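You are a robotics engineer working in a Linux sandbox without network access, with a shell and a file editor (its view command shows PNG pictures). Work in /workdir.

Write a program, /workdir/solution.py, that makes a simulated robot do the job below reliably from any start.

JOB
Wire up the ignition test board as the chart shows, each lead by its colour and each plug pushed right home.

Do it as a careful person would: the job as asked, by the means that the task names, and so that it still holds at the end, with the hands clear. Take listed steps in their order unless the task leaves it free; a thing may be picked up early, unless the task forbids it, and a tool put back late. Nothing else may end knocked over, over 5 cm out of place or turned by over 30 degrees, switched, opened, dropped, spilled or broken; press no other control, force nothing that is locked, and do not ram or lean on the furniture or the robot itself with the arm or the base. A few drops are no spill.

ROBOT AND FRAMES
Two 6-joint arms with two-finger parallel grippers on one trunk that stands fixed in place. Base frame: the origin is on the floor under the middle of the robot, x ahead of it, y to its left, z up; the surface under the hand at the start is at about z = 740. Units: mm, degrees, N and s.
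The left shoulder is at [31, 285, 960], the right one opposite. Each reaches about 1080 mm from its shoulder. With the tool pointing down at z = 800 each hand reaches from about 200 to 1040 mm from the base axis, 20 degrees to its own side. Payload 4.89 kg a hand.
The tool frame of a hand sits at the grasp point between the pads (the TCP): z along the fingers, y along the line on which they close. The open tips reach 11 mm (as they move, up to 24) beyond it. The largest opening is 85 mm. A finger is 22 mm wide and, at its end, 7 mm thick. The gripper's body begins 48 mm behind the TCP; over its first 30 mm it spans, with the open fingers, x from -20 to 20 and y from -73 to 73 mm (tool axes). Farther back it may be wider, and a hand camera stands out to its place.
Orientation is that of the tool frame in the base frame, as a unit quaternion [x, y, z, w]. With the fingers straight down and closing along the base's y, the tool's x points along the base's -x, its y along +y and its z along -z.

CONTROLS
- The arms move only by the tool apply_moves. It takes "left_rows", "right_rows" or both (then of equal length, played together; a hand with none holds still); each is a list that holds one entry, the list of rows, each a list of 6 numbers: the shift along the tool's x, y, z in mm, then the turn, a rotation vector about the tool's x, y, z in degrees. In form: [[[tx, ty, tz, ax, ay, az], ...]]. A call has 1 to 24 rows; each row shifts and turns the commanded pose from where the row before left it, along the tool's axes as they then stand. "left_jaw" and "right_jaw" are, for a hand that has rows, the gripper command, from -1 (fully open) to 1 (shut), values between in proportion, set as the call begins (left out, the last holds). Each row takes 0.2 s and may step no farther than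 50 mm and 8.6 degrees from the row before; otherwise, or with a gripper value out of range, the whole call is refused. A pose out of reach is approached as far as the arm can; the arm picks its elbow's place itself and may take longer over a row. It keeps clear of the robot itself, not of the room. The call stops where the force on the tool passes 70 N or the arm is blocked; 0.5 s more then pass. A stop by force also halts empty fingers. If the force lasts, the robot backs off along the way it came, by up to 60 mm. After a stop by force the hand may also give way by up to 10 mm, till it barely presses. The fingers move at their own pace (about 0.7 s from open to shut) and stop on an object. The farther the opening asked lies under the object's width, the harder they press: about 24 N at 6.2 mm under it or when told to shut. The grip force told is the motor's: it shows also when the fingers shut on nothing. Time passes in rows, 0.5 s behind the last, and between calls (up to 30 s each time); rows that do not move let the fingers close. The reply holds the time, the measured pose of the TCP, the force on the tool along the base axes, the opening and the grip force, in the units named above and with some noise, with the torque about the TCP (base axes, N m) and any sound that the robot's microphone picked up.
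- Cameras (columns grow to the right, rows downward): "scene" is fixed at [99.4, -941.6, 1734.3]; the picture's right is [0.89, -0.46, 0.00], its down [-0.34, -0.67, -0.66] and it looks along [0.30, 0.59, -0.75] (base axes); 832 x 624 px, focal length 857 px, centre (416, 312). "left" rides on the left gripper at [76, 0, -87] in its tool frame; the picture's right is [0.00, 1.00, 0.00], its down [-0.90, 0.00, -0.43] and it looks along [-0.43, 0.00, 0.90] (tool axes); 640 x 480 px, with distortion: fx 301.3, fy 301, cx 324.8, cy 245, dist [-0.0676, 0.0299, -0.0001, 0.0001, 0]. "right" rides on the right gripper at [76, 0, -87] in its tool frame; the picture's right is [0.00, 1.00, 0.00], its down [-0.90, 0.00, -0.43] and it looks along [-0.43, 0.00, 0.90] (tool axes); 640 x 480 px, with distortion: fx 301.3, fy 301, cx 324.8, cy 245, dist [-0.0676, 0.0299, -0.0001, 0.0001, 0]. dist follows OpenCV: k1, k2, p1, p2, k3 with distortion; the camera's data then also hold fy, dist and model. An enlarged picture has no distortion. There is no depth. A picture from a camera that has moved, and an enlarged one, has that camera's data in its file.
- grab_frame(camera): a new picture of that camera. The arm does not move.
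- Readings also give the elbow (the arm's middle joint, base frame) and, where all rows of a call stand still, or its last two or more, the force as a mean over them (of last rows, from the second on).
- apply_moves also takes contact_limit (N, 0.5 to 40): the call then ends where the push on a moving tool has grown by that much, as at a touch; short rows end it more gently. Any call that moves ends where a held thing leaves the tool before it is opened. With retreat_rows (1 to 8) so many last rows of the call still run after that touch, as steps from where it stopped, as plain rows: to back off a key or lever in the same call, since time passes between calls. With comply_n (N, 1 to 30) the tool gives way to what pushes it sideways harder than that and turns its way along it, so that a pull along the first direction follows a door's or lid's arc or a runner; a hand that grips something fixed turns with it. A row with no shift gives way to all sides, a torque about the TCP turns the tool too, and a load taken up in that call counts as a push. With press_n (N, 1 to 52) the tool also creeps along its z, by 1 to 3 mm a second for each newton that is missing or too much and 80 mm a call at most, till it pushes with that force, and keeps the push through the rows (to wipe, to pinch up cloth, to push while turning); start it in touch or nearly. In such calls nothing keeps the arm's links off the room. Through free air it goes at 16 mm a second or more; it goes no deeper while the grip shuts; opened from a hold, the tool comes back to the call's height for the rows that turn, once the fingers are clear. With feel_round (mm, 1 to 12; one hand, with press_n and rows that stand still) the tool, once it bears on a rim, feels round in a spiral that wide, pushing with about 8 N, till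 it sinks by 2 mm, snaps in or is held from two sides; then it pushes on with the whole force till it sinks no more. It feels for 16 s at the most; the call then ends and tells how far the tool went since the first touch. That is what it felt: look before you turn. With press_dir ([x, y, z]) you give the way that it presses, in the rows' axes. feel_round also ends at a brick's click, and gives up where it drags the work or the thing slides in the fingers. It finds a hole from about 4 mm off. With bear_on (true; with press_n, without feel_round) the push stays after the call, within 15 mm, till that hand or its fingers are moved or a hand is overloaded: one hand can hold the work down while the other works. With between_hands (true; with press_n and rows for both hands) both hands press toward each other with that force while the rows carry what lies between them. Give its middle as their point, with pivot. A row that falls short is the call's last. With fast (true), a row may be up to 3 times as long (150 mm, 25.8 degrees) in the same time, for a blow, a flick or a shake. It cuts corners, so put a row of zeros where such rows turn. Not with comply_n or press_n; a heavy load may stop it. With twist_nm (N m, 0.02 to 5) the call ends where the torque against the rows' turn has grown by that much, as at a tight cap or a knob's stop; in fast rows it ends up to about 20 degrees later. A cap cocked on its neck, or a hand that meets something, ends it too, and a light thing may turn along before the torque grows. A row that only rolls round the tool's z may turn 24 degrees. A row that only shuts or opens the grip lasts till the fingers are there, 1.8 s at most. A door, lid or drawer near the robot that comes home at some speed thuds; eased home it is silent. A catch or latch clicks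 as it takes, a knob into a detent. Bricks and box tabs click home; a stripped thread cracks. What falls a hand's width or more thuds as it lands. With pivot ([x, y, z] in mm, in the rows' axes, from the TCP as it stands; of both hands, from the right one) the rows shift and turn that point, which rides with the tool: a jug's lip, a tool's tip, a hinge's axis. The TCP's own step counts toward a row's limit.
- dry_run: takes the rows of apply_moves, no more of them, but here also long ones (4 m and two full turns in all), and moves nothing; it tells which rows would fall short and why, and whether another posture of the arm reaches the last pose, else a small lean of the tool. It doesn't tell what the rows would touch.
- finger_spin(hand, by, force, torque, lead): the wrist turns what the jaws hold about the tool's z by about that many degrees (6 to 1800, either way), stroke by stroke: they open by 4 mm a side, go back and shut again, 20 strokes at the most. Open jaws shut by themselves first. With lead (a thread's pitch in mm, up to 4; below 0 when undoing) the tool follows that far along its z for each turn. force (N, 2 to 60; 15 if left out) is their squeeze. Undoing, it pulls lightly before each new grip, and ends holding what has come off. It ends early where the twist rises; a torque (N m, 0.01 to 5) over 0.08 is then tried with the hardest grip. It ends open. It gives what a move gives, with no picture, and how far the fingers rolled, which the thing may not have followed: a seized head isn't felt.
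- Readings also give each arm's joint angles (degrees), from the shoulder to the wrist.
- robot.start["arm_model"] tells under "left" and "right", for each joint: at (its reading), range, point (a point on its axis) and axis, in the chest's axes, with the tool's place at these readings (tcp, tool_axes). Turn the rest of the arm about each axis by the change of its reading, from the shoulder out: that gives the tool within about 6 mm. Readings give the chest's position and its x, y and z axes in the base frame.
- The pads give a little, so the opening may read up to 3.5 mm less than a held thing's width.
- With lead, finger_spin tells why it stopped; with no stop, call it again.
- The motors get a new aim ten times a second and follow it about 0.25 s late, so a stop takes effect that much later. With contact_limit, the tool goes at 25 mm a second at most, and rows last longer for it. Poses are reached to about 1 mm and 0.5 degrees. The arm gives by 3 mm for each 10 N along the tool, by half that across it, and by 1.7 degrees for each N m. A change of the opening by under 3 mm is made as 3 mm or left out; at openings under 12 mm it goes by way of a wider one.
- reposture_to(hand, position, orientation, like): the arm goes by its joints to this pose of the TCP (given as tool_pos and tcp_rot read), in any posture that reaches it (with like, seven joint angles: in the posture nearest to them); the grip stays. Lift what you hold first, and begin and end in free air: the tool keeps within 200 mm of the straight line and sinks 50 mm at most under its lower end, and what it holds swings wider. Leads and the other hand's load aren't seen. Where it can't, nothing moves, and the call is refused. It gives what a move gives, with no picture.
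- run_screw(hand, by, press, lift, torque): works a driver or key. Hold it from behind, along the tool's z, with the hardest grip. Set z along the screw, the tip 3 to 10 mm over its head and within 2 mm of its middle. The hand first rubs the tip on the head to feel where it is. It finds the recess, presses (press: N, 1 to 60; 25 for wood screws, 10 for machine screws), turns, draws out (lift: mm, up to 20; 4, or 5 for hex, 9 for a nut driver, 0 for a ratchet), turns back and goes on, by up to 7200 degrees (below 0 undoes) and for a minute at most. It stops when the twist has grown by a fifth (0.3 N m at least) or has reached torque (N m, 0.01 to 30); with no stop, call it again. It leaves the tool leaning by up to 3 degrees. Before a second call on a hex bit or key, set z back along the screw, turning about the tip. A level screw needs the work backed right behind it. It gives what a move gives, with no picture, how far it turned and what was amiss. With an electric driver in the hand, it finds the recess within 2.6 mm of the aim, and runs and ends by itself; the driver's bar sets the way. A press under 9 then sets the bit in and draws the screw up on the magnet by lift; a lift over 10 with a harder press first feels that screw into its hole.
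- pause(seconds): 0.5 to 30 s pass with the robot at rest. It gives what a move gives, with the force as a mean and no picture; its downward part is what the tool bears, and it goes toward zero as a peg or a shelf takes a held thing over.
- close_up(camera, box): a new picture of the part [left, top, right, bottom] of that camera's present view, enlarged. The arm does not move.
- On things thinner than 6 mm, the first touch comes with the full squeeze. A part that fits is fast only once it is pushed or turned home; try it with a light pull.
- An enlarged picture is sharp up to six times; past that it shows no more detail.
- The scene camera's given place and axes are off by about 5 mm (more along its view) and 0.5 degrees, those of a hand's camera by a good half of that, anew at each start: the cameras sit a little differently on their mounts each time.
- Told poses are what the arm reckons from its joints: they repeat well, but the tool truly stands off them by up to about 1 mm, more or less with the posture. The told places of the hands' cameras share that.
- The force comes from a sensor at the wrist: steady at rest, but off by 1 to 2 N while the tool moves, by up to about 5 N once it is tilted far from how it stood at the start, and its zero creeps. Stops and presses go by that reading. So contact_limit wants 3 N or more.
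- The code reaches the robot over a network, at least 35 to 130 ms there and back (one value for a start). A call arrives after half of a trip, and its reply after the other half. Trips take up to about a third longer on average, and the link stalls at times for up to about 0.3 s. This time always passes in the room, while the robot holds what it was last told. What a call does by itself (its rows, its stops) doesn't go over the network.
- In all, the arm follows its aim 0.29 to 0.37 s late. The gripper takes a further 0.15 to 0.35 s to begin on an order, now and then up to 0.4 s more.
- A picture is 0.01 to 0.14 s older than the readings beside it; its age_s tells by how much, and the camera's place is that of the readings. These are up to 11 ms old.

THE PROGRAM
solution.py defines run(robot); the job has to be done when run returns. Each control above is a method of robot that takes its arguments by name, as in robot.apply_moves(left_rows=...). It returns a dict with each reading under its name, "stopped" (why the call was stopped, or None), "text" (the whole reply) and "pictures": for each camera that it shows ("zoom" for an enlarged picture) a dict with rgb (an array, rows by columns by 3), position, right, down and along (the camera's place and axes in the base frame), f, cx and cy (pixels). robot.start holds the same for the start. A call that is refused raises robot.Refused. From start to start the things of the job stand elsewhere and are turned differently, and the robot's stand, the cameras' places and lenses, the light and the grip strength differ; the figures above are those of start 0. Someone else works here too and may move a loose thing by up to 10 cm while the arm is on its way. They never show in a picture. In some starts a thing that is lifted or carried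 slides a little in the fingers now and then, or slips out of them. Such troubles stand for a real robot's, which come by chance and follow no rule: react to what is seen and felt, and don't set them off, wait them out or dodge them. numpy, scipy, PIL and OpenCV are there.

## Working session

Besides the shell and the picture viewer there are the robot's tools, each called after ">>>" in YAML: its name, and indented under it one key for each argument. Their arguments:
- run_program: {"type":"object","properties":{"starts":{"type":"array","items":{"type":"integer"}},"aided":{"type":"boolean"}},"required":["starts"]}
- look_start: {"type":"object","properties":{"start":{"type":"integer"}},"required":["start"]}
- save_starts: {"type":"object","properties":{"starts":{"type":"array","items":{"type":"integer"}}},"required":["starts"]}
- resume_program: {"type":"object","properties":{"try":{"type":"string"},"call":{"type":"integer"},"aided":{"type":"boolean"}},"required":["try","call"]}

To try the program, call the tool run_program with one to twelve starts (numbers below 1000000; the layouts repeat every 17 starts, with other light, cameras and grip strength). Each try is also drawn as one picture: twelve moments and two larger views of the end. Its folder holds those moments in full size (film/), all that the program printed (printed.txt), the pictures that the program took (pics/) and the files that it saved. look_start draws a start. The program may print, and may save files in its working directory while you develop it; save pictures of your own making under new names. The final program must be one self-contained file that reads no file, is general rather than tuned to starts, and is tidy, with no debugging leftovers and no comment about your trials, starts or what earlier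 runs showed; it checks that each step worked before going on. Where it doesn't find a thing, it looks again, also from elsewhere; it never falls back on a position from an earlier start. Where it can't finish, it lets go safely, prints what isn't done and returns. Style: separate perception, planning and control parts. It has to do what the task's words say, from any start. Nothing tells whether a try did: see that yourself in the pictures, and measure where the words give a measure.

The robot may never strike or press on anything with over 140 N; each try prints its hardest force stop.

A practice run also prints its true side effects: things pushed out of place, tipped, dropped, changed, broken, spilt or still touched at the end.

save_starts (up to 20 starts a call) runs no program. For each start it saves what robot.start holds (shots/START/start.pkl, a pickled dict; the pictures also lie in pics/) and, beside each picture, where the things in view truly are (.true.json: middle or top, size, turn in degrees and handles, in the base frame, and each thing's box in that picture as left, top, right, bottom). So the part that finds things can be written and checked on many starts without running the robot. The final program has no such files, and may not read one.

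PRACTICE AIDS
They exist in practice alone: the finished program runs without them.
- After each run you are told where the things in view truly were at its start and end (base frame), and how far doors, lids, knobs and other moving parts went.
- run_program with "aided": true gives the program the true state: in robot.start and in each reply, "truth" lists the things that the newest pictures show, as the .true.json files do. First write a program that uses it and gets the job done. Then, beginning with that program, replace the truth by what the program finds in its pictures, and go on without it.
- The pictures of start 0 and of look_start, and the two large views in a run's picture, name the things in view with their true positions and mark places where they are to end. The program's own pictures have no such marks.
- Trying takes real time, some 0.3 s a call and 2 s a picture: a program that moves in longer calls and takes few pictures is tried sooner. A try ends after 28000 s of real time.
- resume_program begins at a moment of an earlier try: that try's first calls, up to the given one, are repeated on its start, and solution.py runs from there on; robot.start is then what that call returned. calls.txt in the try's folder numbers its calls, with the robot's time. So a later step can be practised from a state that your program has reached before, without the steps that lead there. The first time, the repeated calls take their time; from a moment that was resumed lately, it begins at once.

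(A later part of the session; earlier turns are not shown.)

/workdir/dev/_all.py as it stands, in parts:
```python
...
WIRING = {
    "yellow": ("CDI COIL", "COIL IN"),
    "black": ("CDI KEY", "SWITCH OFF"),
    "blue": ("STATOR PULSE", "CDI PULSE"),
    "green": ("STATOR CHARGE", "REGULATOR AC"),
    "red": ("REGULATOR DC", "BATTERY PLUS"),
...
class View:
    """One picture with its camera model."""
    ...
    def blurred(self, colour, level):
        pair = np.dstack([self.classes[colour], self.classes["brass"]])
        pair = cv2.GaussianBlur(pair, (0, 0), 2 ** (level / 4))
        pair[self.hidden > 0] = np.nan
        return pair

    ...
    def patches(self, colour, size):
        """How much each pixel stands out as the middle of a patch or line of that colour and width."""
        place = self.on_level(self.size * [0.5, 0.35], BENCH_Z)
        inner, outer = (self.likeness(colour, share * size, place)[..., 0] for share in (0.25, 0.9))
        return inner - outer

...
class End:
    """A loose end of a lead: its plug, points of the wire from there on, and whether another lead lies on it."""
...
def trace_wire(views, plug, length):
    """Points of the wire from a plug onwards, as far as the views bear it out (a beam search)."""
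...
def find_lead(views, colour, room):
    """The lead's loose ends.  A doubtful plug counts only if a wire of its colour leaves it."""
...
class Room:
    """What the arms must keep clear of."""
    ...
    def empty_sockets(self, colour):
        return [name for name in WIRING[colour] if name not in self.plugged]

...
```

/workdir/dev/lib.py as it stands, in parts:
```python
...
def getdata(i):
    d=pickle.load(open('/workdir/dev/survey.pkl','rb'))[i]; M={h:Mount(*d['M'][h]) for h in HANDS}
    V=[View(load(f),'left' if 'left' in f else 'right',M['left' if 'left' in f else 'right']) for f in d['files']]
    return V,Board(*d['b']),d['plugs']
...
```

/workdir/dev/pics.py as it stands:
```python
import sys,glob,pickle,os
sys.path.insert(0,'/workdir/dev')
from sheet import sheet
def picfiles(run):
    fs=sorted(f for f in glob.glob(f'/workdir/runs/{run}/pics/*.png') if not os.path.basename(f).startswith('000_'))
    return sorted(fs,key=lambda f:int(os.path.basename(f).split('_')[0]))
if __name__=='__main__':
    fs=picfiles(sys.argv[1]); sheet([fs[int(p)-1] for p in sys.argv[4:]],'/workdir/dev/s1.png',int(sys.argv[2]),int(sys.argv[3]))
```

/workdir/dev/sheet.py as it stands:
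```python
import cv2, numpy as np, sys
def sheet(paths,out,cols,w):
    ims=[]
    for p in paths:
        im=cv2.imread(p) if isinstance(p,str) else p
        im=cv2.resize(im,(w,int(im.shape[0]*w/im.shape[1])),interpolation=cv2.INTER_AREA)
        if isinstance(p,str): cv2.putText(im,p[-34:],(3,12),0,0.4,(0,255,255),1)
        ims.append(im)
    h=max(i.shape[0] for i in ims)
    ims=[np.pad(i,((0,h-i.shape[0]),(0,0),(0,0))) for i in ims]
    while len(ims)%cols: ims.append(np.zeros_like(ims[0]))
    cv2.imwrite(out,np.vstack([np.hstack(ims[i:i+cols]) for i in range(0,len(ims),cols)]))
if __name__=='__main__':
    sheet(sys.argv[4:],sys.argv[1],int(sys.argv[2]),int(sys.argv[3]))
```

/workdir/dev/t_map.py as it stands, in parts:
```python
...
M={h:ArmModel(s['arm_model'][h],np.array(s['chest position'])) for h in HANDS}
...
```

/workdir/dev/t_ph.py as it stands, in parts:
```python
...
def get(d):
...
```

View /workdir/dev/s1.png

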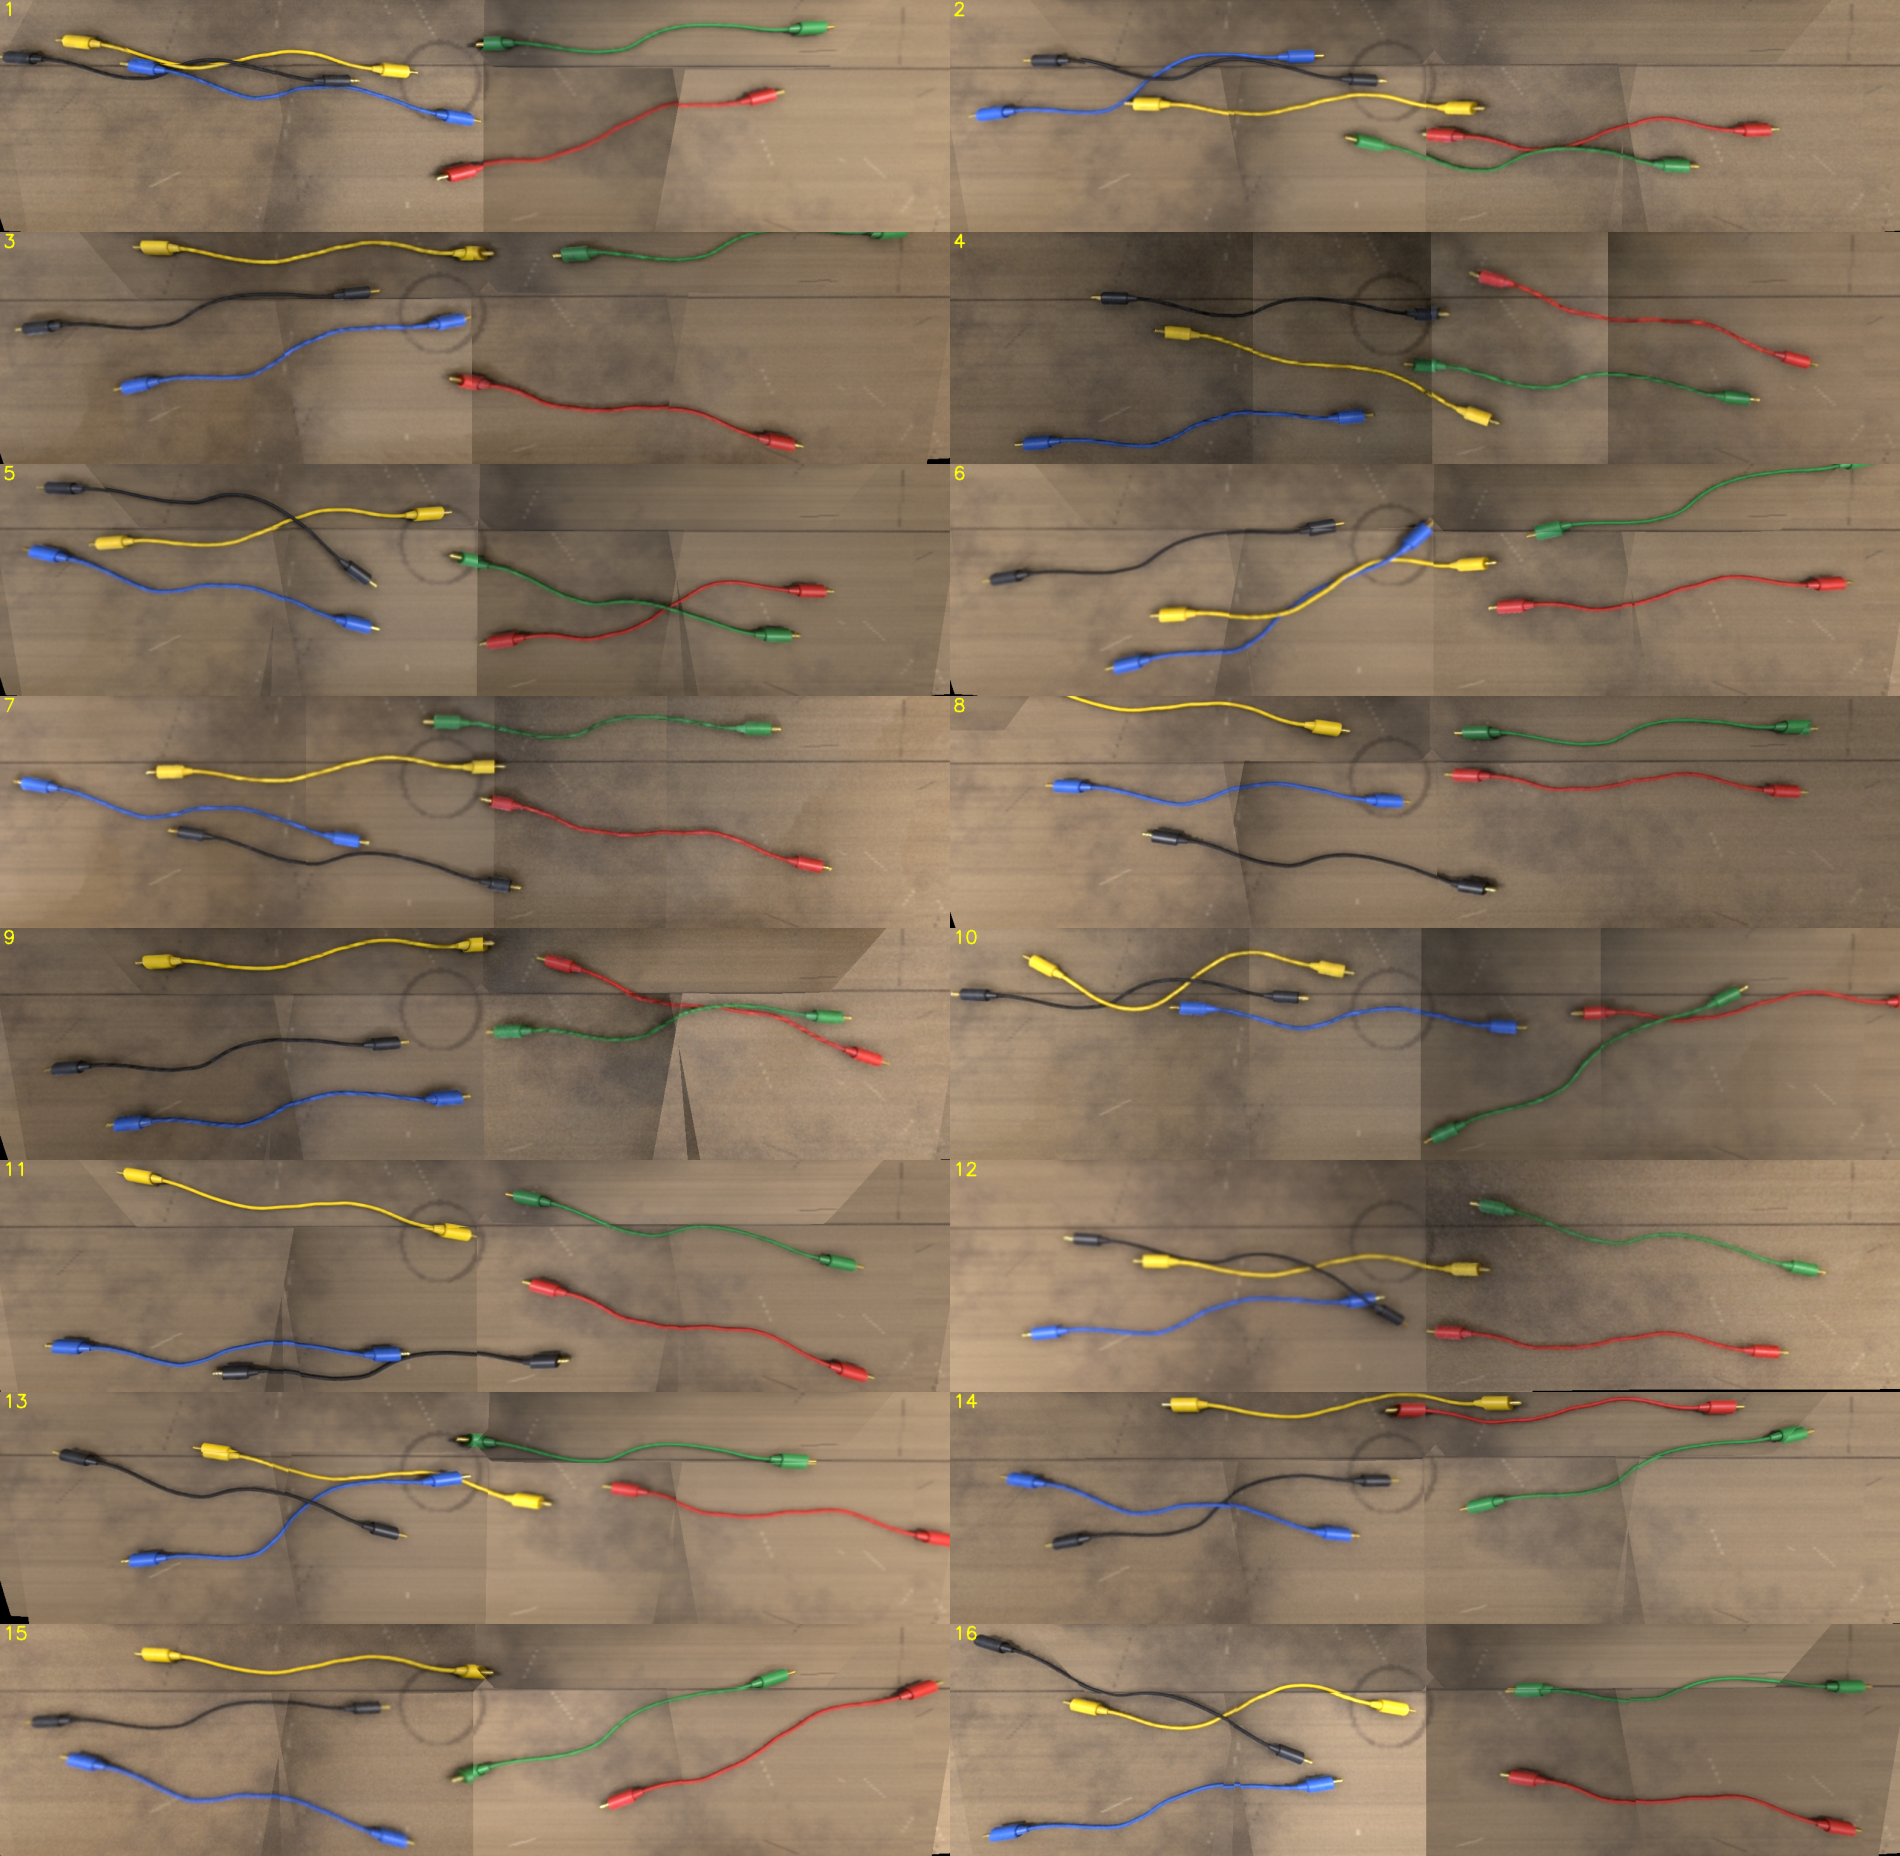

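```bash
cd /workdir/dev && cat > mkdata3.py <<'E'
from t_ph import *
from pics import picfiles
# view sets that contain crossings, with the ends found in them
sets=[]
for i in (1,2,5,6,9,11,13,14,16):
    V,b,P=getdata(i); room=Room(np.array([m.points[0] for m in M.values()])); room.board=b
    sets.append((f'L{i}',V,room))
for k,d in enumerate(D):
    if (d['run'],d['p']) in [('011_start1',p) for p in (15,94,97,102,105,182,238)]+[('011_start10',p) for p in (15,50,100)]+[('011_start12',p) for p in (65,70)]+[('011_start14',42)]+[('011_start6',p) for p in (85,104)]:
        V,room=get(d); sets.append((d['run'][4:]+'p'+str(d['p']),V,room))
out=[]
for name,V,room in sets:
    ends={c:[End(e.plug,trace_wire(V,e.plug,275 if len(room.empty_sockets(c))==2 else 200)) for e in find_lead(V,c,room)] for c in WIRING if room.empty_sockets(c)}
    for v in V: v.__dict__.pop('classes',None); v.rgb=v.rgb.astype(np.uint8)
    View.blurred.cache_clear(); View.patches.cache_clear()
    out.append((name,V,room,ends)); print(name,{c:[len(e.wire) for e in ends[c]] for c in ends},flush=True)
pickle.dump(out,open('cross.pkl','wb'))
E
python mkdata3.py
```

```text
L1 {'yellow': [56, 56], 'black': [56, 56], 'blue': [56, 56], 'green': [56, 56], 'red': [56, 56]}
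L2 {'yellow': [56, 56], 'black': [56, 56], 'blue': [56, 56], 'green': [56, 56], 'red': [56, 56]}
L5 {'yellow': [56, 56], 'black': [56, 56], 'blue': [56, 56], 'green': [56, 56], 'red': [56, 56]}
L6 {'yellow': [56, 56], 'black': [56, 56], 'blue': [56, 56], 'green': [56, 56], 'red': [56, 56]}
L9 {'yellow': [56, 56], 'black': [56, 56], 'blue': [56, 56], 'green': [56, 56], 'red': [34, 56]}
L11 {'yellow': [56, 56], 'black': [56, 56], 'blue': [56, 56], 'green': [56, 56], 'red': [56, 56]}
L13 {'yellow': [54, 56], 'black': [56, 56], 'blue': [56, 56], 'green': [56, 56], 'red': [56, 56]}
L14 {'yellow': [56, 56], 'black': [56, 56], 'blue': [56, 56], 'green': [56, 56], 'red': [56, 56]}
L16 {'yellow': [56, 56], 'black': [56, 56], 'blue': [56, 56], 'green': [56, 56], 'red': [56, 56]}
start1p15 {'yellow': [37], 'black': [25], 'blue': [50], 'green': [56, 56], 'red': [56, 56]}
start1p94 {'yellow': [56, 56], 'black': [56, 56]}
start1p97 {'yellow': [56, 56], 'black': [56, 56]}
start1p102 {'yellow': [56, 56], 'black': [56, 56]}
start1p105 {'yellow': [56, 56], 'black': [49, 56]}
start1p182 {'yellow': [56, 56], 'black': [41]}
start1p238 {'yellow': [41], 'black': [41]}
start10p15 {'yellow': [56, 56], 'black': [56, 56], 'blue': [56, 56], 'green': [56, 56], 'red': [35]}
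start10p50 {'yellow': [43], 'black': [31], 'green': [56, 56], 'red': [56, 56]}
start10p100 {'yellow': [50], 'black': [29]}
start12p65 {'yellow': [56, 56], 'black': [55], 'blue': [41]}
```

```bash
cd /workdir && ls && ls src dev && wc -l src/*.py && cat dev/cfg.txt && cat dev/build.sh
```

```text
dev
pics
runs
shots
solution.py
src
start0
dev:
_all.py
base0.py
build.sh
cam.py
cfg.txt
cross.pkl
ed.py
g.sh
lib.py
mkdata.py
mkdata2.py
mkdata3.py
o0.txt
o1.txt
ph0.pkl
ph1.pkl
pics.py
s1.png
s2.png
sheet.py
survey.pkl
survey2.pkl
survey_main.txt
t_board.py
t_col.py
t_cross.py
t_final.py
t_gap.py
t_geo.py
t_hist.py
t_lay.py
t_map.py
t_map2.py
t_meet.py
t_ph.py
t_ph2.py
t_ph3.py
t_ph4.py
t_ph5.py
t_plan.py
t_plan2.py
t_plug.py
t_self.py
tail.txt

src:
a_head.py
b_view.py
c_board.py
d_leads.py
e_motion.py
f_plans.py
g_control.py
h_job.py
   75 src/a_head.py
  140 src/b_view.py
  126 src/c_board.py
  291 src/d_leads.py
  277 src/e_motion.py
  272 src/f_plans.py
  176 src/g_control.py
  479 src/h_job.py
 1836 total
{'run': '011_start1', 'call': 322, 'offsets': [[2.0, 1.5, 0], [-2.5, 0, 0], [0, -3.0, 0]], 'plugged': {'REGULATOR DC': 'red', 'BATTERY PLUS': 'red', 'CDI PULSE': 'blue', 'STATOR PULSE': 'blue', 'STATOR CHARGE': 'green', 'REGULATOR AC': 'green'}}#!/bin/bash
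cd /workdir
if [ "$1" = final ]; then cat src/*.py > solution.py; else cat src/*.py dev/tail.txt > solution.py; fi
python -c "exec(open('/workdir/solution.py').read())" && wc -l solution.py
```

```bash
cd /workdir && mv dev/cfg.txt dev/cfg_old.txt && cat src/a_head.py src/b_view.py src/c_board.py
```

```text
"""Wire up the ignition test board as its chart shows.

Each plug is taken off the bench with a leaning hand, turned upright, lined up over its socket with
both hand cameras and pushed in until it snaps.  Units: mm, degrees, N.
"""
from collections import Counter
from dataclasses import dataclass, replace
from functools import cache, cached_property, lru_cache
from itertools import chain, islice, product

import cv2
import numpy as np
from scipy import ndimage
from scipy.optimize import least_squares
from scipy.spatial.transform import Rotation

# ======================================================================================
# The job and its parts
# ======================================================================================

# The sockets as labelled, with their distance along the row from its left end.
SOCKETS = {
    "COIL IN": 0.0, "CDI COIL": 85.0, "CDI KEY": 125.0, "CDI PULSE": 165.0, "SWITCH OFF": 240.0,
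    "STATOR PULSE": 330.0, "STATOR CHARGE": 370.0, "REGULATOR AC": 460.0, "REGULATOR DC": 500.0,
    "BATTERY PLUS": 605.0,
}
# The rows of the chart.
WIRING = {
    "yellow": ("CDI COIL", "COIL IN"),
    "black": ("CDI KEY", "SWITCH OFF"),
    "blue": ("STATOR PULSE", "CDI PULSE"),
    "green": ("STATOR CHARGE", "REGULATOR AC"),
    "red": ("REGULATOR DC", "BATTERY PLUS"),
}
BENCH_Z = 740.0
SOCKET_Z = BENCH_Z + 44.0
HOLE_R = 2.6

# A plug along its own axis, measured from the middle of the barrel towards the pin.
BARREL_R, BARREL_END, PIN_R, PIN_TIP, CONE_END = 6.0, 12.0, 2.0, 24.0, -22.0
WIRE_R, WIRE_LENGTH = 1.6, 275.0
HOME_DEPTH = 11.0   # how far the pin's tip is under the socket's face when the plug is home

# The gripper in its tool frame.
PAD_TIP, PAD_HALF_WIDTH = 23.7, 11.0
HANDS = ("left", "right")
UP = np.array([0.0, 0.0, 1.0])


def other(hand):
    return "right" if hand == "left" else "left"


def unit(v):
    v = np.asarray(v, float)
    return v / np.maximum(np.linalg.norm(v, axis=-1, keepdims=True), 1e-9)


def heading(yaw):
    return np.array([np.cos(np.radians(yaw)), np.sin(np.radians(yaw)), 0.0])


def yaw_of(v):
    return float(np.degrees(np.arctan2(v[1], v[0])))


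def wrap(angle):
    return (angle + 180.0) % 360.0 - 180.0


def ramp(x, low, high):
    """0 at low, 1 at high, straight between."""
    return np.clip((x - low) / (high - low), 0.0, 1.0)


# ======================================================================================
# Perception: pictures and cameras
# ======================================================================================

@dataclass
class Mount:
    """What is learnt about one hand camera: its error in its own axes, and its white."""
    shift: np.ndarray
    turn: np.ndarray
    white: np.ndarray


def colour_classes(rgb):
    """Soft masks of the leads' colours and of brass in a white-balanced picture."""
    rgb = cv2.GaussianBlur(rgb.astype(np.float32), (0, 0), 0.7)
    logs = np.log(rgb + 8)
    red, blue = logs[..., 0] - logs[..., 1], logs[..., 2] - logs[..., 1]
    grey = rgb.mean(2)
    light = np.log((grey + 8) / float(np.percentile(grey[::4, ::4], 60) + 8))
    golden = ramp(red, -0.15, -0.02) * ramp(red, 0.45, 0.32)
    return {
        "yellow": ramp(-blue, 0.46, 0.95) * golden,
        "brass": ramp(-blue, 0.24, 0.5) * golden,
        "red": ramp(red, 0.33, 0.7) * ramp(blue, -0.42, -0.27),
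        "green": ramp(-red, 0.0, 0.38) * ramp(-blue, -0.05, 0.12),
        "blue": ramp(blue - red, 0.1, 0.6) * ramp(blue, 0.1, 0.28),
        "black": (ramp(blue - red - 0.22 * np.maximum(light, -0.8), -0.19, 0.02) * ramp(light, 0.35, 0.05)
                  * ramp(np.hypot(red, blue - 0.03), 0.36, 0.22)),
    }


class View:
    """One picture with its camera model."""

    def __init__(self, picture, hand, mount):
        self.hand, self.mount = hand, mount
        self.rgb = np.asarray(picture["rgb"], np.float32)
        self.size = np.array(self.rgb.shape[1::-1])
        self.focal = np.array([picture["f"], picture.get("fy", picture["f"])], float)
        self.centre = np.array([picture["cx"], picture["cy"]], float)
        self.k1, self.k2 = np.asarray(picture.get("dist", (0.0, 0.0)), float)[:2]
        self.told_position = np.array(picture["position"], float)
        axes = np.column_stack([picture[k] for k in ("right", "down", "along")])
        self.told_axes = Rotation.from_matrix(axes).as_matrix()
        self.use_mount(mount.shift, mount.turn)
        self.hidden = np.zeros(self.rgb.shape[:2], np.uint8)

    def use_mount(self, shift, turn):
        self.position = self.told_position + self.told_axes @ shift
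        self.axes = self.told_axes @ Rotation.from_rotvec(turn, degrees=True).as_matrix()

    def project(self, points):
        q = (np.asarray(points, float) - self.position) @ self.axes
        n = q[..., :2] / np.maximum(q[..., 2:], 1e-3)
        r2 = np.minimum((n * n).sum(-1, keepdims=True), 4.0)
        return n * (1 + self.k1 * r2 + self.k2 * r2 * r2) * self.focal + self.centre

    def rays(self, pixels):
        bent = (np.asarray(pixels, float) - self.centre) / self.focal
        n = bent
        for _ in range(8):
            r2 = (n * n).sum(-1, keepdims=True)
            n = bent / (1 + self.k1 * r2 + self.k2 * r2 * r2)
        return unit(np.concatenate([n, np.ones_like(n[..., :1])], -1) @ self.axes.T)

    def on_level(self, pixels, z):
        rays = self.rays(pixels)
        return self.position + rays * (z - self.position[2]) / np.minimum(rays[..., 2:], -1e-3)

    def shows(self, pixels, margin=1.0):
        return np.all((pixels >= margin) & (pixels <= self.size - 1 - margin), axis=-1)

    def pixels_per_mm(self, point):
        return self.focal[0] / max((point - self.position) @ self.axes[:, 2], 1.0)

    def offset_to(self, point, pixel):
        """The shift of the camera that would make the point appear at that pixel."""
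        ray, sight = self.rays(pixel), point - self.position
        return sight - (sight @ ray) * ray

    def hide(self, balls):
        """Disregard what the picture shows where these balls (x, y, z, radius) are."""
        for ball in balls:
            if (ball[:3] - self.position) @ self.axes[:, 2] > 1.5 * ball[3]:
                middle = tuple(int(round(x)) for x in self.project(ball[:3]))
                cv2.circle(self.hidden, middle, int(ball[3] * self.pixels_per_mm(ball[:3])), 1, -1)

    @cached_property
    def classes(self):
        return colour_classes(self.rgb / self.mount.white)

    @lru_cache(maxsize=36)
    def blurred(self, colour, level):
        pair = np.dstack([self.classes[colour], self.classes["brass"]])
        pair = cv2.GaussianBlur(pair, (0, 0), 2 ** (level / 4))
        pair[self.hidden > 0] = np.nan
        return pair

    def likeness(self, colour, blur, place):
        """For each pixel, how much it looks like that lead, and how much like a brass pin (0 to 1).

        The blur is in mm at the distance of the place."""
        return self.blurred(colour, int(np.clip(round(4 * np.log2(blur * self.pixels_per_mm(place))), -4, 20)))

    @lru_cache(maxsize=24)
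    def patches(self, colour, size):
        """How much each pixel stands out as the middle of a patch or line of that colour and width."""
        place = self.on_level(self.size * [0.5, 0.35], BENCH_Z)
        inner, outer = (self.likeness(colour, share * size, place)[..., 0] for share in (0.25, 0.9))
        return inner - outer

    def sample(self, image, points):
        """The image's values at points in the room, NaN outside the picture."""
        pixels = self.project(points).astype(np.float32)
        flat = pixels.reshape(-1, 2)
        padded = np.resize(flat, (-(-len(flat) // 1024), 1024, 2))
        values = cv2.remap(image, padded, None, cv2.INTER_LINEAR,
                           borderMode=cv2.BORDER_CONSTANT, borderValue=(np.nan,) * 4)
        return values.reshape((-1,) + image.shape[2:])[:len(flat)].reshape(pixels.shape[:-1] + image.shape[2:])


def level_grid(centre, half_x, half_y, step):
    """Points of a level rectangle round a centre; rows run along x, columns along y."""
    xs, ys = np.arange(-half_x, half_x + step / 2, step), np.arange(-half_y, half_y + step / 2, step)
    gx, gy = np.meshgrid(xs, ys, indexing="ij")
    return np.stack([gx, gy, np.zeros_like(gx)], -1) + centre


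def peaks(score, floor, window):
    """Index pairs of the local maxima above a floor, the highest first."""
    found = np.argwhere((score >= ndimage.maximum_filter(score, window)) & (score > floor))
    return found[np.argsort(-score[tuple(found.T)])]


def known_mean(values, least=1):
    """The mean over the first axis of what isn't NaN, as if at least so many were known."""
    values = np.array(values)
    return np.nan_to_num(values).sum(0) / np.maximum(np.isfinite(values).sum(0), least)


# ======================================================================================
# Perception: the board
# ======================================================================================

@dataclass
class Board:
    """The row of sockets: where the first one is, and the yaw of the way from front to back."""
    origin: np.ndarray
    yaw: float

    @cached_property
    def axes(self):
        """Columns: along the row, from front to back, up."""
        return np.column_stack([heading(self.yaw - 90), heading(self.yaw), UP])

    def place(self, along, back, z):
        return np.r_[(self.origin + self.axes @ [along, back, 0])[:2], z]

    def socket(self, name):
        return self.place(SOCKETS[name], 0, self.origin[2])

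    def local(self, points):
        return (points - self.origin) @ self.axes


def spot_holes(view):
    """Places at socket height that look like a small dark hole in a bright face."""
    grid = level_grid(np.r_[view.position[:2], SOCKET_Z], 380, 450, 1.0)
    grey = np.nan_to_num(view.sample(view.rgb.mean(2), grid))
    smooth = cv2.GaussianBlur(grey, (0, 0), 1.0)
    round_about = [np.roll(smooth, (round(r * np.cos(a)), round(r * np.sin(a))), (0, 1))
                   for r in (6, 8.5) for a in np.arange(12) * np.pi / 6]
    darkest = np.min(round_about, 0)
    score = (darkest - smooth) / (darkest + 15) * (darkest > 0.9 * np.median(grey[grey > 0]))
    return np.array([grid[i, j] for i, j in peaks(score, 0.15, 7)[:40]]).reshape(-1, 3)


def match_board(spots):
    """The board whose sockets best match the spots, or None."""
    offsets = np.array(list(SOCKETS.values()))
    gaps = offsets[None] - offsets[:, None]
    best, best_score = None, 5.0
    for a in spots:
        for b in spots:
            length = np.linalg.norm(b - a)
            if length < 70 or b[1] >= a[1]:
                continue
            along = (b - a) / length
            for first in np.nonzero(np.abs(gaps - length) < 4 + 0.03 * length)[0]:
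                origin = a - offsets[first] * along
                misses = np.linalg.norm(origin + offsets[:, None, None] * along - spots, axis=2).min(1)
                score = np.exp(-(misses / 9) ** 2).sum()
                if score > best_score:
                    best, best_score = Board(origin, yaw_of(along) + 90), score
    return best


def find_hole(view, guess, reach):
    """The pixel of the hole's middle, if a clean hole shows within reach of the guess."""
    step = 0.25
    grid = level_grid(guess, reach + 8, reach + 8, step)
    grey = view.sample(view.rgb.mean(2), grid)
    if np.isnan(grey).mean() > 0.3:
        return None
    grey = np.nan_to_num(grey)
    blur = max(0.6, 0.8 / view.pixels_per_mm(guess))
    smooth = cv2.GaussianBlur(grey, (0, 0), blur / step)
    ring = HOLE_R + 1.6 + 1.5 * blur
    round_about = np.array([np.roll(smooth, (round(ring / step * np.cos(a)), round(ring / step * np.sin(a))), (0, 1))
                            for a in np.arange(16) * np.pi / 8])
    inside = cv2.GaussianBlur(grey, (0, 0), 1.4 / step)
    score = (round_about.min(0) - inside) / (round_about.max(0) + 15)
    score[np.linalg.norm(grid - guess, axis=2) > reach] = 0
    index = np.unravel_index(np.argmax(score), score.shape)
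    if score[index] < 0.1:
        return None
    middle = grid[index]
    for _ in range(3):
        offset = (grid - middle)[..., :2]
        radius = np.linalg.norm(offset, axis=2)
        rim = (radius > ring - 0.6) & (radius < ring + 0.6)
        terms = np.dstack([offset, np.ones_like(radius)])
        face = terms @ np.linalg.lstsq(terms[rim], grey[rim], rcond=None)[0]
        weight = ramp(1 - grey / np.maximum(face, 1), 0.08, 0.3) * (radius < ring - 0.3)
        if weight.sum() * step ** 2 < 6:
            return None
        middle = (grid * weight[..., None]).sum((0, 1)) / weight.sum()
    return view.project(middle)


def calibrate(views, board, mounts, reach):
    """Fit the board's place and the hand cameras' mounts to the holes in the views.

    Returns the board and the number of holes that agree with the fit for each hand."""
    seen = [(view, name, pixel) for view in views for name in SOCKETS
            for pixel in [find_hole(view, board.socket(name), reach)] if pixel is not None]

    def unpack(x):
        for view in views:
            own = x[4:10] if view.hand == "left" else x[10:16]
            view.use_mount(own[:3], own[3:])
        return Board(x[:3].copy(), x[3])

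    def misses(x):
        fitted = unpack(x)
        return np.array([(view.project(fitted.socket(name)) - pixel) / view.pixels_per_mm(fitted.socket(name))
                         for view, name, pixel in seen]).reshape(-1, 2)

    spread = np.tile([4.0, 4.0, 8.0, 0.6, 0.6, 0.6], 2)
    start = np.concatenate([board.origin, [board.yaw]] + [np.r_[mounts[h].shift, mounts[h].turn] for h in HANDS])
    x = least_squares(lambda x: np.r_[misses(x).ravel() / 0.5, x[4:] / spread, (x[2] - SOCKET_Z) / 0.5],
                      start, loss="soft_l1").x
    good = np.linalg.norm(misses(x), axis=1) < 1.5
    board = unpack(x)
    counts = {}
    for hand, own in zip(HANDS, (x[4:10], x[10:16])):
        mounts[hand].shift, mounts[hand].turn = own[:3], own[3:]
        faces = [view.sample(view.rgb, board.socket(name) + 8 * board.axes[:, 0] * [[1], [-1]])
                 for (view, name, _), ok in zip(seen, good) if ok and view.hand == hand]
        counts[hand] = len(faces)
        if faces:
            faces = np.concatenate(faces)
            mounts[hand].white = np.nanmedian(faces / faces[:, 1:2], axis=0)
    return board, counts
```

```bash
cd /workdir && cat src/d_leads.py
```

```text
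# ======================================================================================
# Perception: plugs and wires
# ======================================================================================

PLUG_SEEN = 0.24   # the least score of a real plug
HELD_SEEN = 0.15   # and of one that the fingers half hide
WIRE_STEP = 5.0


@dataclass(frozen=True)
class Plug:
    """The middle of a plug's barrel and the way its pin points."""
    colour: str
    centre: np.ndarray
    axis: np.ndarray
    score: float = 1.0

    def point(self, along):
        return self.centre + along * self.axis

    @property
    def tilt(self):
        """How far the pin points under the level."""
        return float(np.degrees(np.arcsin(np.clip(-self.axis[2], -1, 1))))

    def overlaps(self, plug):
        offset = self.centre - plug.centre
        return np.linalg.norm(offset) < 26 and np.linalg.norm(np.cross(offset, plug.axis)) < 10

    def into_frame(self, origin, axes):
        return replace(self, centre=(self.centre - origin) @ axes, axis=self.axis @ axes)

    def out_of_frame(self, origin, axes):
        return replace(self, centre=origin + axes @ self.centre, axis=axes @ self.axis)


@dataclass(frozen=True)
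class End:
    """A loose end of a lead: its plug, points of the wire from there on, and whether another lead lies on it."""
    plug: Plug
    wire: np.ndarray
    covered: bool = False

    @property
    def balls(self):
        plug = [np.r_[self.plug.point(along), radius] for along, radius in
                ((-17, 3.5), (-8, BARREL_R), (0, BARREL_R), (8, BARREL_R), (16, PIN_R), (22, PIN_R))]
        return np.vstack([plug, np.column_stack([self.wire, np.full(len(self.wire), WIRE_R)])])


def seated_plug(colour, socket, proud=0.0):
    return Plug(colour, socket + (PIN_TIP - HOME_DEPTH + proud) * UP, -UP)


# A plug's outline.  Each row: place along the axis, place across it, the radius of the rim it lies on
# (0 on a side), the outward direction along and across, the class (0 lead, 1 brass) and a weight.
OUTLINE = np.array([(along, side * across, rim, out_along, side * out_across, kind, weight) for side in (-1, 1)
                    for along, across, rim, out_along, out_across, kind, weight in
                    [(t, BARREL_R, 0, 0, 1, 0, 1.0) for t in (-10, -6, -2, 2, 6, 10)]
                    + [(BARREL_END, w, BARREL_R, 1, 0, 0, 1.2) for w in (3.4, 4.6)]
                    + [(-BARREL_END, 5.0, BARREL_R, -1, 0, 0, 0.7), (-16, 3.4, 0, 0, 1, 0, 0.6), (-20, 2.6, 0, 0, 1, 0, 0.6)]
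                    + [(t, PIN_R, 0, 0, 1, 1, 1.2) for t in (15.5, 18, 20, 22)]
                    + [(PIN_TIP, 0.5, 0, 1, 0, 1, 0.8)]])
# Points on the axis.  Each row: place along it, the class, and the weight for or against that class.
SPINE = np.array([(-8, 0, 1), (0, 0, 1), (8, 0, 1), (-17, 0, 1), (-25, 0, 0.7), (18, 1, 1), (21.5, 1, 1),
                  (21, 0, -1), (28, 0, -1), (31, 0, -1)], float)


def plug_scores(views, colour, centres, axes, width, pin_shows=True):
    """How well each plug pose fits the views, about 0.5 at best; width is the edge's softness in mm."""
    outline, spine = (rows if pin_shows else rows[rows[:, 0] <= BARREL_END] for rows in (OUTLINE, SPINE))
    along, across, rim, out_along, out_across, kind, weight = outline.T
    brass_is_lead = (colour == "yellow") & (spine[:, 0] == 21)
    signed = np.r_[weight, spine[:, 2] * (1 - 0.7 * brass_is_lead) * 0.4 * width]
    total, weights = np.zeros(len(centres)), np.zeros(len(centres))
    for view in views:
        if not view.shows(view.project(centres[0]), -60):
            continue
        likeness = view.likeness(colour, 0.6 * width, centres[0])
        sight = unit(centres - view.position)
        side = unit(np.cross(axes, sight))
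        away, onward = np.cross(side, axes), np.cross(sight, side)
        bulge = -np.sign((sight * axes).sum(1))[:, None] * out_along * np.sqrt(np.maximum(rim ** 2 - across ** 2, 0))
        edge = (centres[:, None] + along[:, None] * axes[:, None] + across[:, None] * side[:, None]
                + bulge[..., None] * away[:, None])
        outward = width * (out_along[:, None] * onward[:, None] + out_across[:, None] * side[:, None])
        contrast = view.sample(likeness, edge - outward) - view.sample(likeness, edge + outward)
        middle = view.sample(likeness, centres[:, None] + spine[:, :1] * axes[:, None])
        values = np.hstack([contrast[:, np.arange(len(kind)), kind.astype(int)],
                            middle[:, np.arange(len(spine)), spine[:, 1].astype(int)]])
        total += np.nan_to_num(values) @ signed
        weights += np.isfinite(values) @ np.abs(signed)
    return total / np.maximum(weights, 0.7 * weight.sum())


def best_plug(views, colour, centres, axes, width, prior):
    """The best of all pairings of a centre with an axis."""
    centres, axes = np.repeat(centres, len(axes), 0), np.tile(axes, (len(centres), 1))
    merit = plug_scores(views, colour, centres, axes, width) - prior(centres, axes)
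    best = np.argmax(merit)
    return Plug(colour, centres[best], axes[best], float(merit[best]))


def refine_plug(views, plug, stages, prior):
    """Search round a plug pose; each stage gives the edge width, and the spread in place and direction."""
    rng = np.random.default_rng(0)
    mean = np.r_[plug.centre, plug.axis]
    for width, reach, swing in stages:
        spread = np.diag([reach ** 2] * 3 + [np.radians(swing) ** 2] * 3)
        for _ in range(6):
            trials = rng.multivariate_normal(mean, spread, 200)
            trials[0] = mean
            centres, axes = trials[:, :3], unit(trials[:, 3:])
            merit = plug_scores(views, plug.colour, centres, axes, width) - prior(centres, axes)
            best = np.hstack([centres, axes])[np.argsort(-merit)[:20]]
            spread = (best - mean).T @ (best - mean) / len(best) + 1e-8 * np.eye(6)
            mean = best.mean(0)
    centre, axis = mean[:3], unit(mean[3:])
    return Plug(plug.colour, centre, axis, float(plug_scores(views, plug.colour, centre[None], axis[None], 1.2)[0]))


def lowest_point(centres, axes):
    rim = centres[..., 2] - BARREL_END * np.abs(axes[..., 2]) - BARREL_R * np.sqrt(1 - np.minimum(axes[..., 2] ** 2, 1))
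    return np.minimum(rim, centres[..., 2] + (PIN_TIP - 1.5) * axes[..., 2] - 1.5)


def resting_prior(centres, axes):
    """A loose plug is never under the bench top, and mostly lies flat on it."""
    above = lowest_point(centres, axes) - BENCH_Z
    return 0.03 * np.maximum(-above, 0) + 0.04 * np.tanh(np.maximum(above, 0) / 8) + 0.03 * np.tanh(np.abs(axes[:, 2]) / 0.4)


def barrel_spots(views, colour, room):
    """Places where the views agree on a patch of the colour as big as a barrel, the clearest first."""
    heights = BENCH_Z + np.arange(BARREL_R, 110, 2.0)
    spots = []
    for view in views:
        for pixel in peaks(np.nan_to_num(view.patches(colour, 2 * BARREL_R)), 0.18, 13)[:25, ::-1]:
            places = view.on_level(np.tile(pixel, (len(heights), 1)), heights[:, None])
            clarity = known_mean([v.sample(v.patches(colour, 2 * BARREL_R), places) for v in views], min(len(views), 1.5))
            clarity = (clarity - 0.03 * np.tanh((heights - heights[0]) / 8)) * room.may_hold_loose_plug(colour, places)
            spots.append((clarity.max(), places[np.argmax(clarity)]))
    kept = []
    for clarity, place in sorted(spots, key=lambda spot: room.doubt(colour, spot[1]) - spot[0]):
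        if clarity > 0.12 and all(np.linalg.norm(place - k) > 14 for k in kept):
            kept.append(place)
    return kept[:7]


def barrel_contrasts(views, plug):
    """How clearly both long sides of the barrel stand out in each view that shows them, the clearest first."""
    line = plug.point(np.arange(-10, 11, 4)[:, None])
    contrasts = []
    for view in views:
        sides = np.multiply.outer([[1], [-1]], unit(np.cross(plug.axis, plug.centre - view.position)))
        likeness = view.likeness(plug.colour, 0.7, plug.centre)
        inner, outer = (view.sample(likeness, line + radius * sides)[..., 0] for radius in (BARREL_R - 1.7, BARREL_R + 1.7))
        contrasts.append((inner - outer).min(0).mean())
    return sorted(filter(np.isfinite, contrasts), reverse=True)


def is_loose_plug(views, plug, room):
    """Tells a plug from a wire by its barrel; among the board's coloured parts, two views must show that well."""
    if plug.score < PLUG_SEEN or not room.may_hold_loose_plug(plug.colour, plug.centre[None])[0]:
        return False
    contrasts = barrel_contrasts(views, plug)
    if room.is_on_bench(plug.centre):
        return len(contrasts) > 0 and contrasts[0] > 0.2
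    return len(contrasts) > 1 and contrasts[1] > 0.4 and plug.score > 1.3 * PLUG_SEEN


def find_plugs(views, colour, room):
    """The loose plugs of a colour in the views, the surest first.  The wire helps to tell which way one points."""
    def sureness(plug):
        return plug.score - room.doubt(colour, plug.centre)

    directions = np.array([np.cos(tilt) * heading(yaw) - np.sin(tilt) * UP
                           for tilt in np.radians([0, 25, 55]) for yaw in range(0, 360, 15)])
    seeds = [best_plug(views, colour, level_grid(spot, 3, 3, 3).reshape(-1, 3), directions, 2.4,
                       lambda centres, axes: 0.5 * resting_prior(centres, axes))
             for spot in barrel_spots(views, colour, room)]
    fits = [refine_plug(views, replace(seed, axis=seed.axis * [way, way, 1]), [(2.0, 2.5, 9), (1.2, 1.2, 5)], resting_prior)
            for seed in sorted(seeds, key=sureness, reverse=True)[:4] if seed.score > 0.15 for way in (1, -1)]
    fits = [plug for plug in fits if is_loose_plug(views, plug, room)]
    plugs = []
    for plug in sorted(fits, key=lambda fit: sureness(fit) + 0.02 * len(trace_wire(views, fit, 35)), reverse=True):
        if not any(plug.overlaps(p) for p in plugs):
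            plugs.append(plug)
    return plugs


def track_plug(view, plug, reach, swing):
    """Where a close view from above shows a loose plug that may have slid or swung a little."""
    def prior(centres, axes):
        return (0.01 * np.abs(centres[:, 2] - plug.centre[2]) + 0.3 * np.abs(axes[:, 2] - plug.axis[2])
                + 0.002 * np.linalg.norm(centres - plug.centre, axis=1))

    axes = Rotation.from_euler("z", np.linspace(-swing, swing, 11), degrees=True).apply(plug.axis)
    rough = best_plug([view], plug.colour, level_grid(plug.centre, reach, reach, 2).reshape(-1, 3), axes, 2.0, prior)
    return refine_plug([view], rough, [(1.4, 1.2, 5), (0.7, 0.5, 2)], prior)


def fit_held_plug(views, plug, closing, reach, swing):
    """Where the views show a plug that may have slid or turned between pads that close along closing."""
    def prior(centres, axes):
        shift = centres - plug.centre
        return (0.008 * (shift @ closing) ** 2 + 10 * (axes @ closing) ** 2
                + 0.003 * np.linalg.norm(shift, axis=1) + 0.05 * np.linalg.norm(axes - plug.axis, axis=1))

    plane = np.array([plug.axis, np.cross(closing, plug.axis), closing])
    centres = plug.centre + level_grid(np.zeros(3), reach, reach, 1.0).reshape(-1, 3) @ plane
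    axes = Rotation.from_rotvec(np.outer(np.arange(-swing, swing + 1, 4), closing), degrees=True).apply(plug.axis)
    rough = best_plug(views, plug.colour, centres, axes, 1.4, prior)
    return refine_plug(views, rough, [(1.0, 0.8, 3), (0.5, 0.4, 1.5)], prior)


def standing_height(views, colour, socket):
    """How far a plug stands proud of its socket, or None if none of that colour is seen in it."""
    heights = np.arange(-2, HOME_DEPTH + 1, 0.25)
    offsets = level_grid(np.zeros(3), 1.5, 1.5, 0.75).reshape(-1, 3)
    centres = (seated_plug(colour, socket).centre + heights[:, None, None] * UP + offsets).reshape(-1, 3)
    scores = plug_scores(views, colour, centres, np.tile(-UP, (len(centres), 1)), 0.8, pin_shows=False)
    scores = (scores.reshape(len(heights), -1) - 0.03 * (offsets ** 2).sum(1)).max(1)
    return float(heights[np.argmax(scores)]) if scores.max() > PLUG_SEEN else None


def trace_wire(views, plug, length):
    """Points of the wire from a plug onwards, as far as the views bear it out (a beam search)."""
    ring = np.arange(10) * np.pi / 5
    bends = np.vstack([[0, 0]] + [size * np.column_stack([np.cos(ring), np.sin(ring)]) for size in (0.1, 0.26)])
    starts = level_grid(plug.point(CONE_END), 1, 1, 1).reshape(-1, 1, 3)
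    paths, ways, gains = starts, np.tile(-plug.axis, (len(starts), 1)), np.zeros((len(starts), 1))
    merit = np.zeros(len(starts))
    for _ in range(int(length / WIRE_STEP)):
        side = unit(np.cross(ways, [0.02, 0.01, 1]))
        turned = unit(ways[:, None] + bends[:, :1] * side[:, None] + bends[:, 1:] * np.cross(side, ways)[:, None])
        points = paths[:, -1:] + WIRE_STEP * turned
        points[..., 2] = np.maximum(points[..., 2], BENCH_Z + WIRE_R)
        turned = unit(points - paths[:, -1:])
        gain = known_mean([np.minimum(v.sample(v.patches(plug.colour, 2 * WIRE_R), points), 0.3) for v in views],
                          min(len(views), 1.5))
        total = (merit[:, None] + gain - 0.9 * ((turned - ways[:, None]) ** 2).sum(2)
                 - 0.015 * np.tanh((points[..., 2] - BENCH_Z - WIRE_R) / 5)).ravel()
        order = np.argsort(-total)[:1500]
        cells = np.round(np.hstack([points.reshape(-1, 3) / [1.2, 1.2, 2], turned.reshape(-1, 3) / 0.15])[order])
        keep = order[np.sort(np.unique(cells, axis=0, return_index=True)[1])[:200]]
        parent = keep // len(bends)
        paths = np.concatenate([paths[parent], points.reshape(-1, 1, 3)[keep]], 1)
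        gains = np.hstack([gains[parent], gain.reshape(-1, 1)[keep]])
        ways, merit = turned.reshape(-1, 3)[keep], total[keep]
    return paths[0, :np.argmax(np.cumsum(gains[0] - 0.07)) + 1]


def find_lead(views, colour, room):
    """The lead's loose ends.  A doubtful plug counts only if a wire of its colour leaves it."""
    wanted = len(room.empty_sockets(colour))
    ends = []
    for plug in find_plugs(views, colour, room):
        if len(ends) < wanted:
            wire = trace_wire(views, plug, 150 if wanted == 2 else 200)
            if len(wire) * WIRE_STEP > 45 or plug.score > 1.6 * PLUG_SEEN:
                ends.append(End(plug, wire))
    return ends


def is_covered(views, end, others):
    """Whether the wire of this end takes on another lead's colour where the two cross."""
    def shade(view, wire):
        values = view.sample(view.rgb, wire)
        values = values[np.isfinite(values[:, 0])]
        return np.median(values, axis=0) if len(values) > 3 else np.full(3, np.nan)

    if len(end.wire) < 4:
        return False
    points = np.linspace(end.wire[:-1], end.wire[1:], 5, endpoint=False, axis=1).reshape(-1, 3)
    leeway = np.outer([-1, -0.5, 0, 0.5, 1], [1, 1, 0])[:, None] * unit(np.cross(np.gradient(points, axis=0), UP))
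    for cover in others:
        gaps = np.linalg.norm(points[:, None] - cover.balls[:, :3], axis=2) - cover.balls[:, 3]
        near = gaps.min(1) < 6
        changes = []
        for view in views if near.any() else []:
            own = shade(view, end.wire)
            towards = shade(view, cover.wire) - own
            change = (view.sample(view.rgb, (points + leeway)[:, near]) - own) @ towards / (towards @ towards + 1)
            if np.isfinite(change).all():
                changes.append(change.min(0).max())
        if changes and np.median(changes) > 0.6:
            return True
    return False
```

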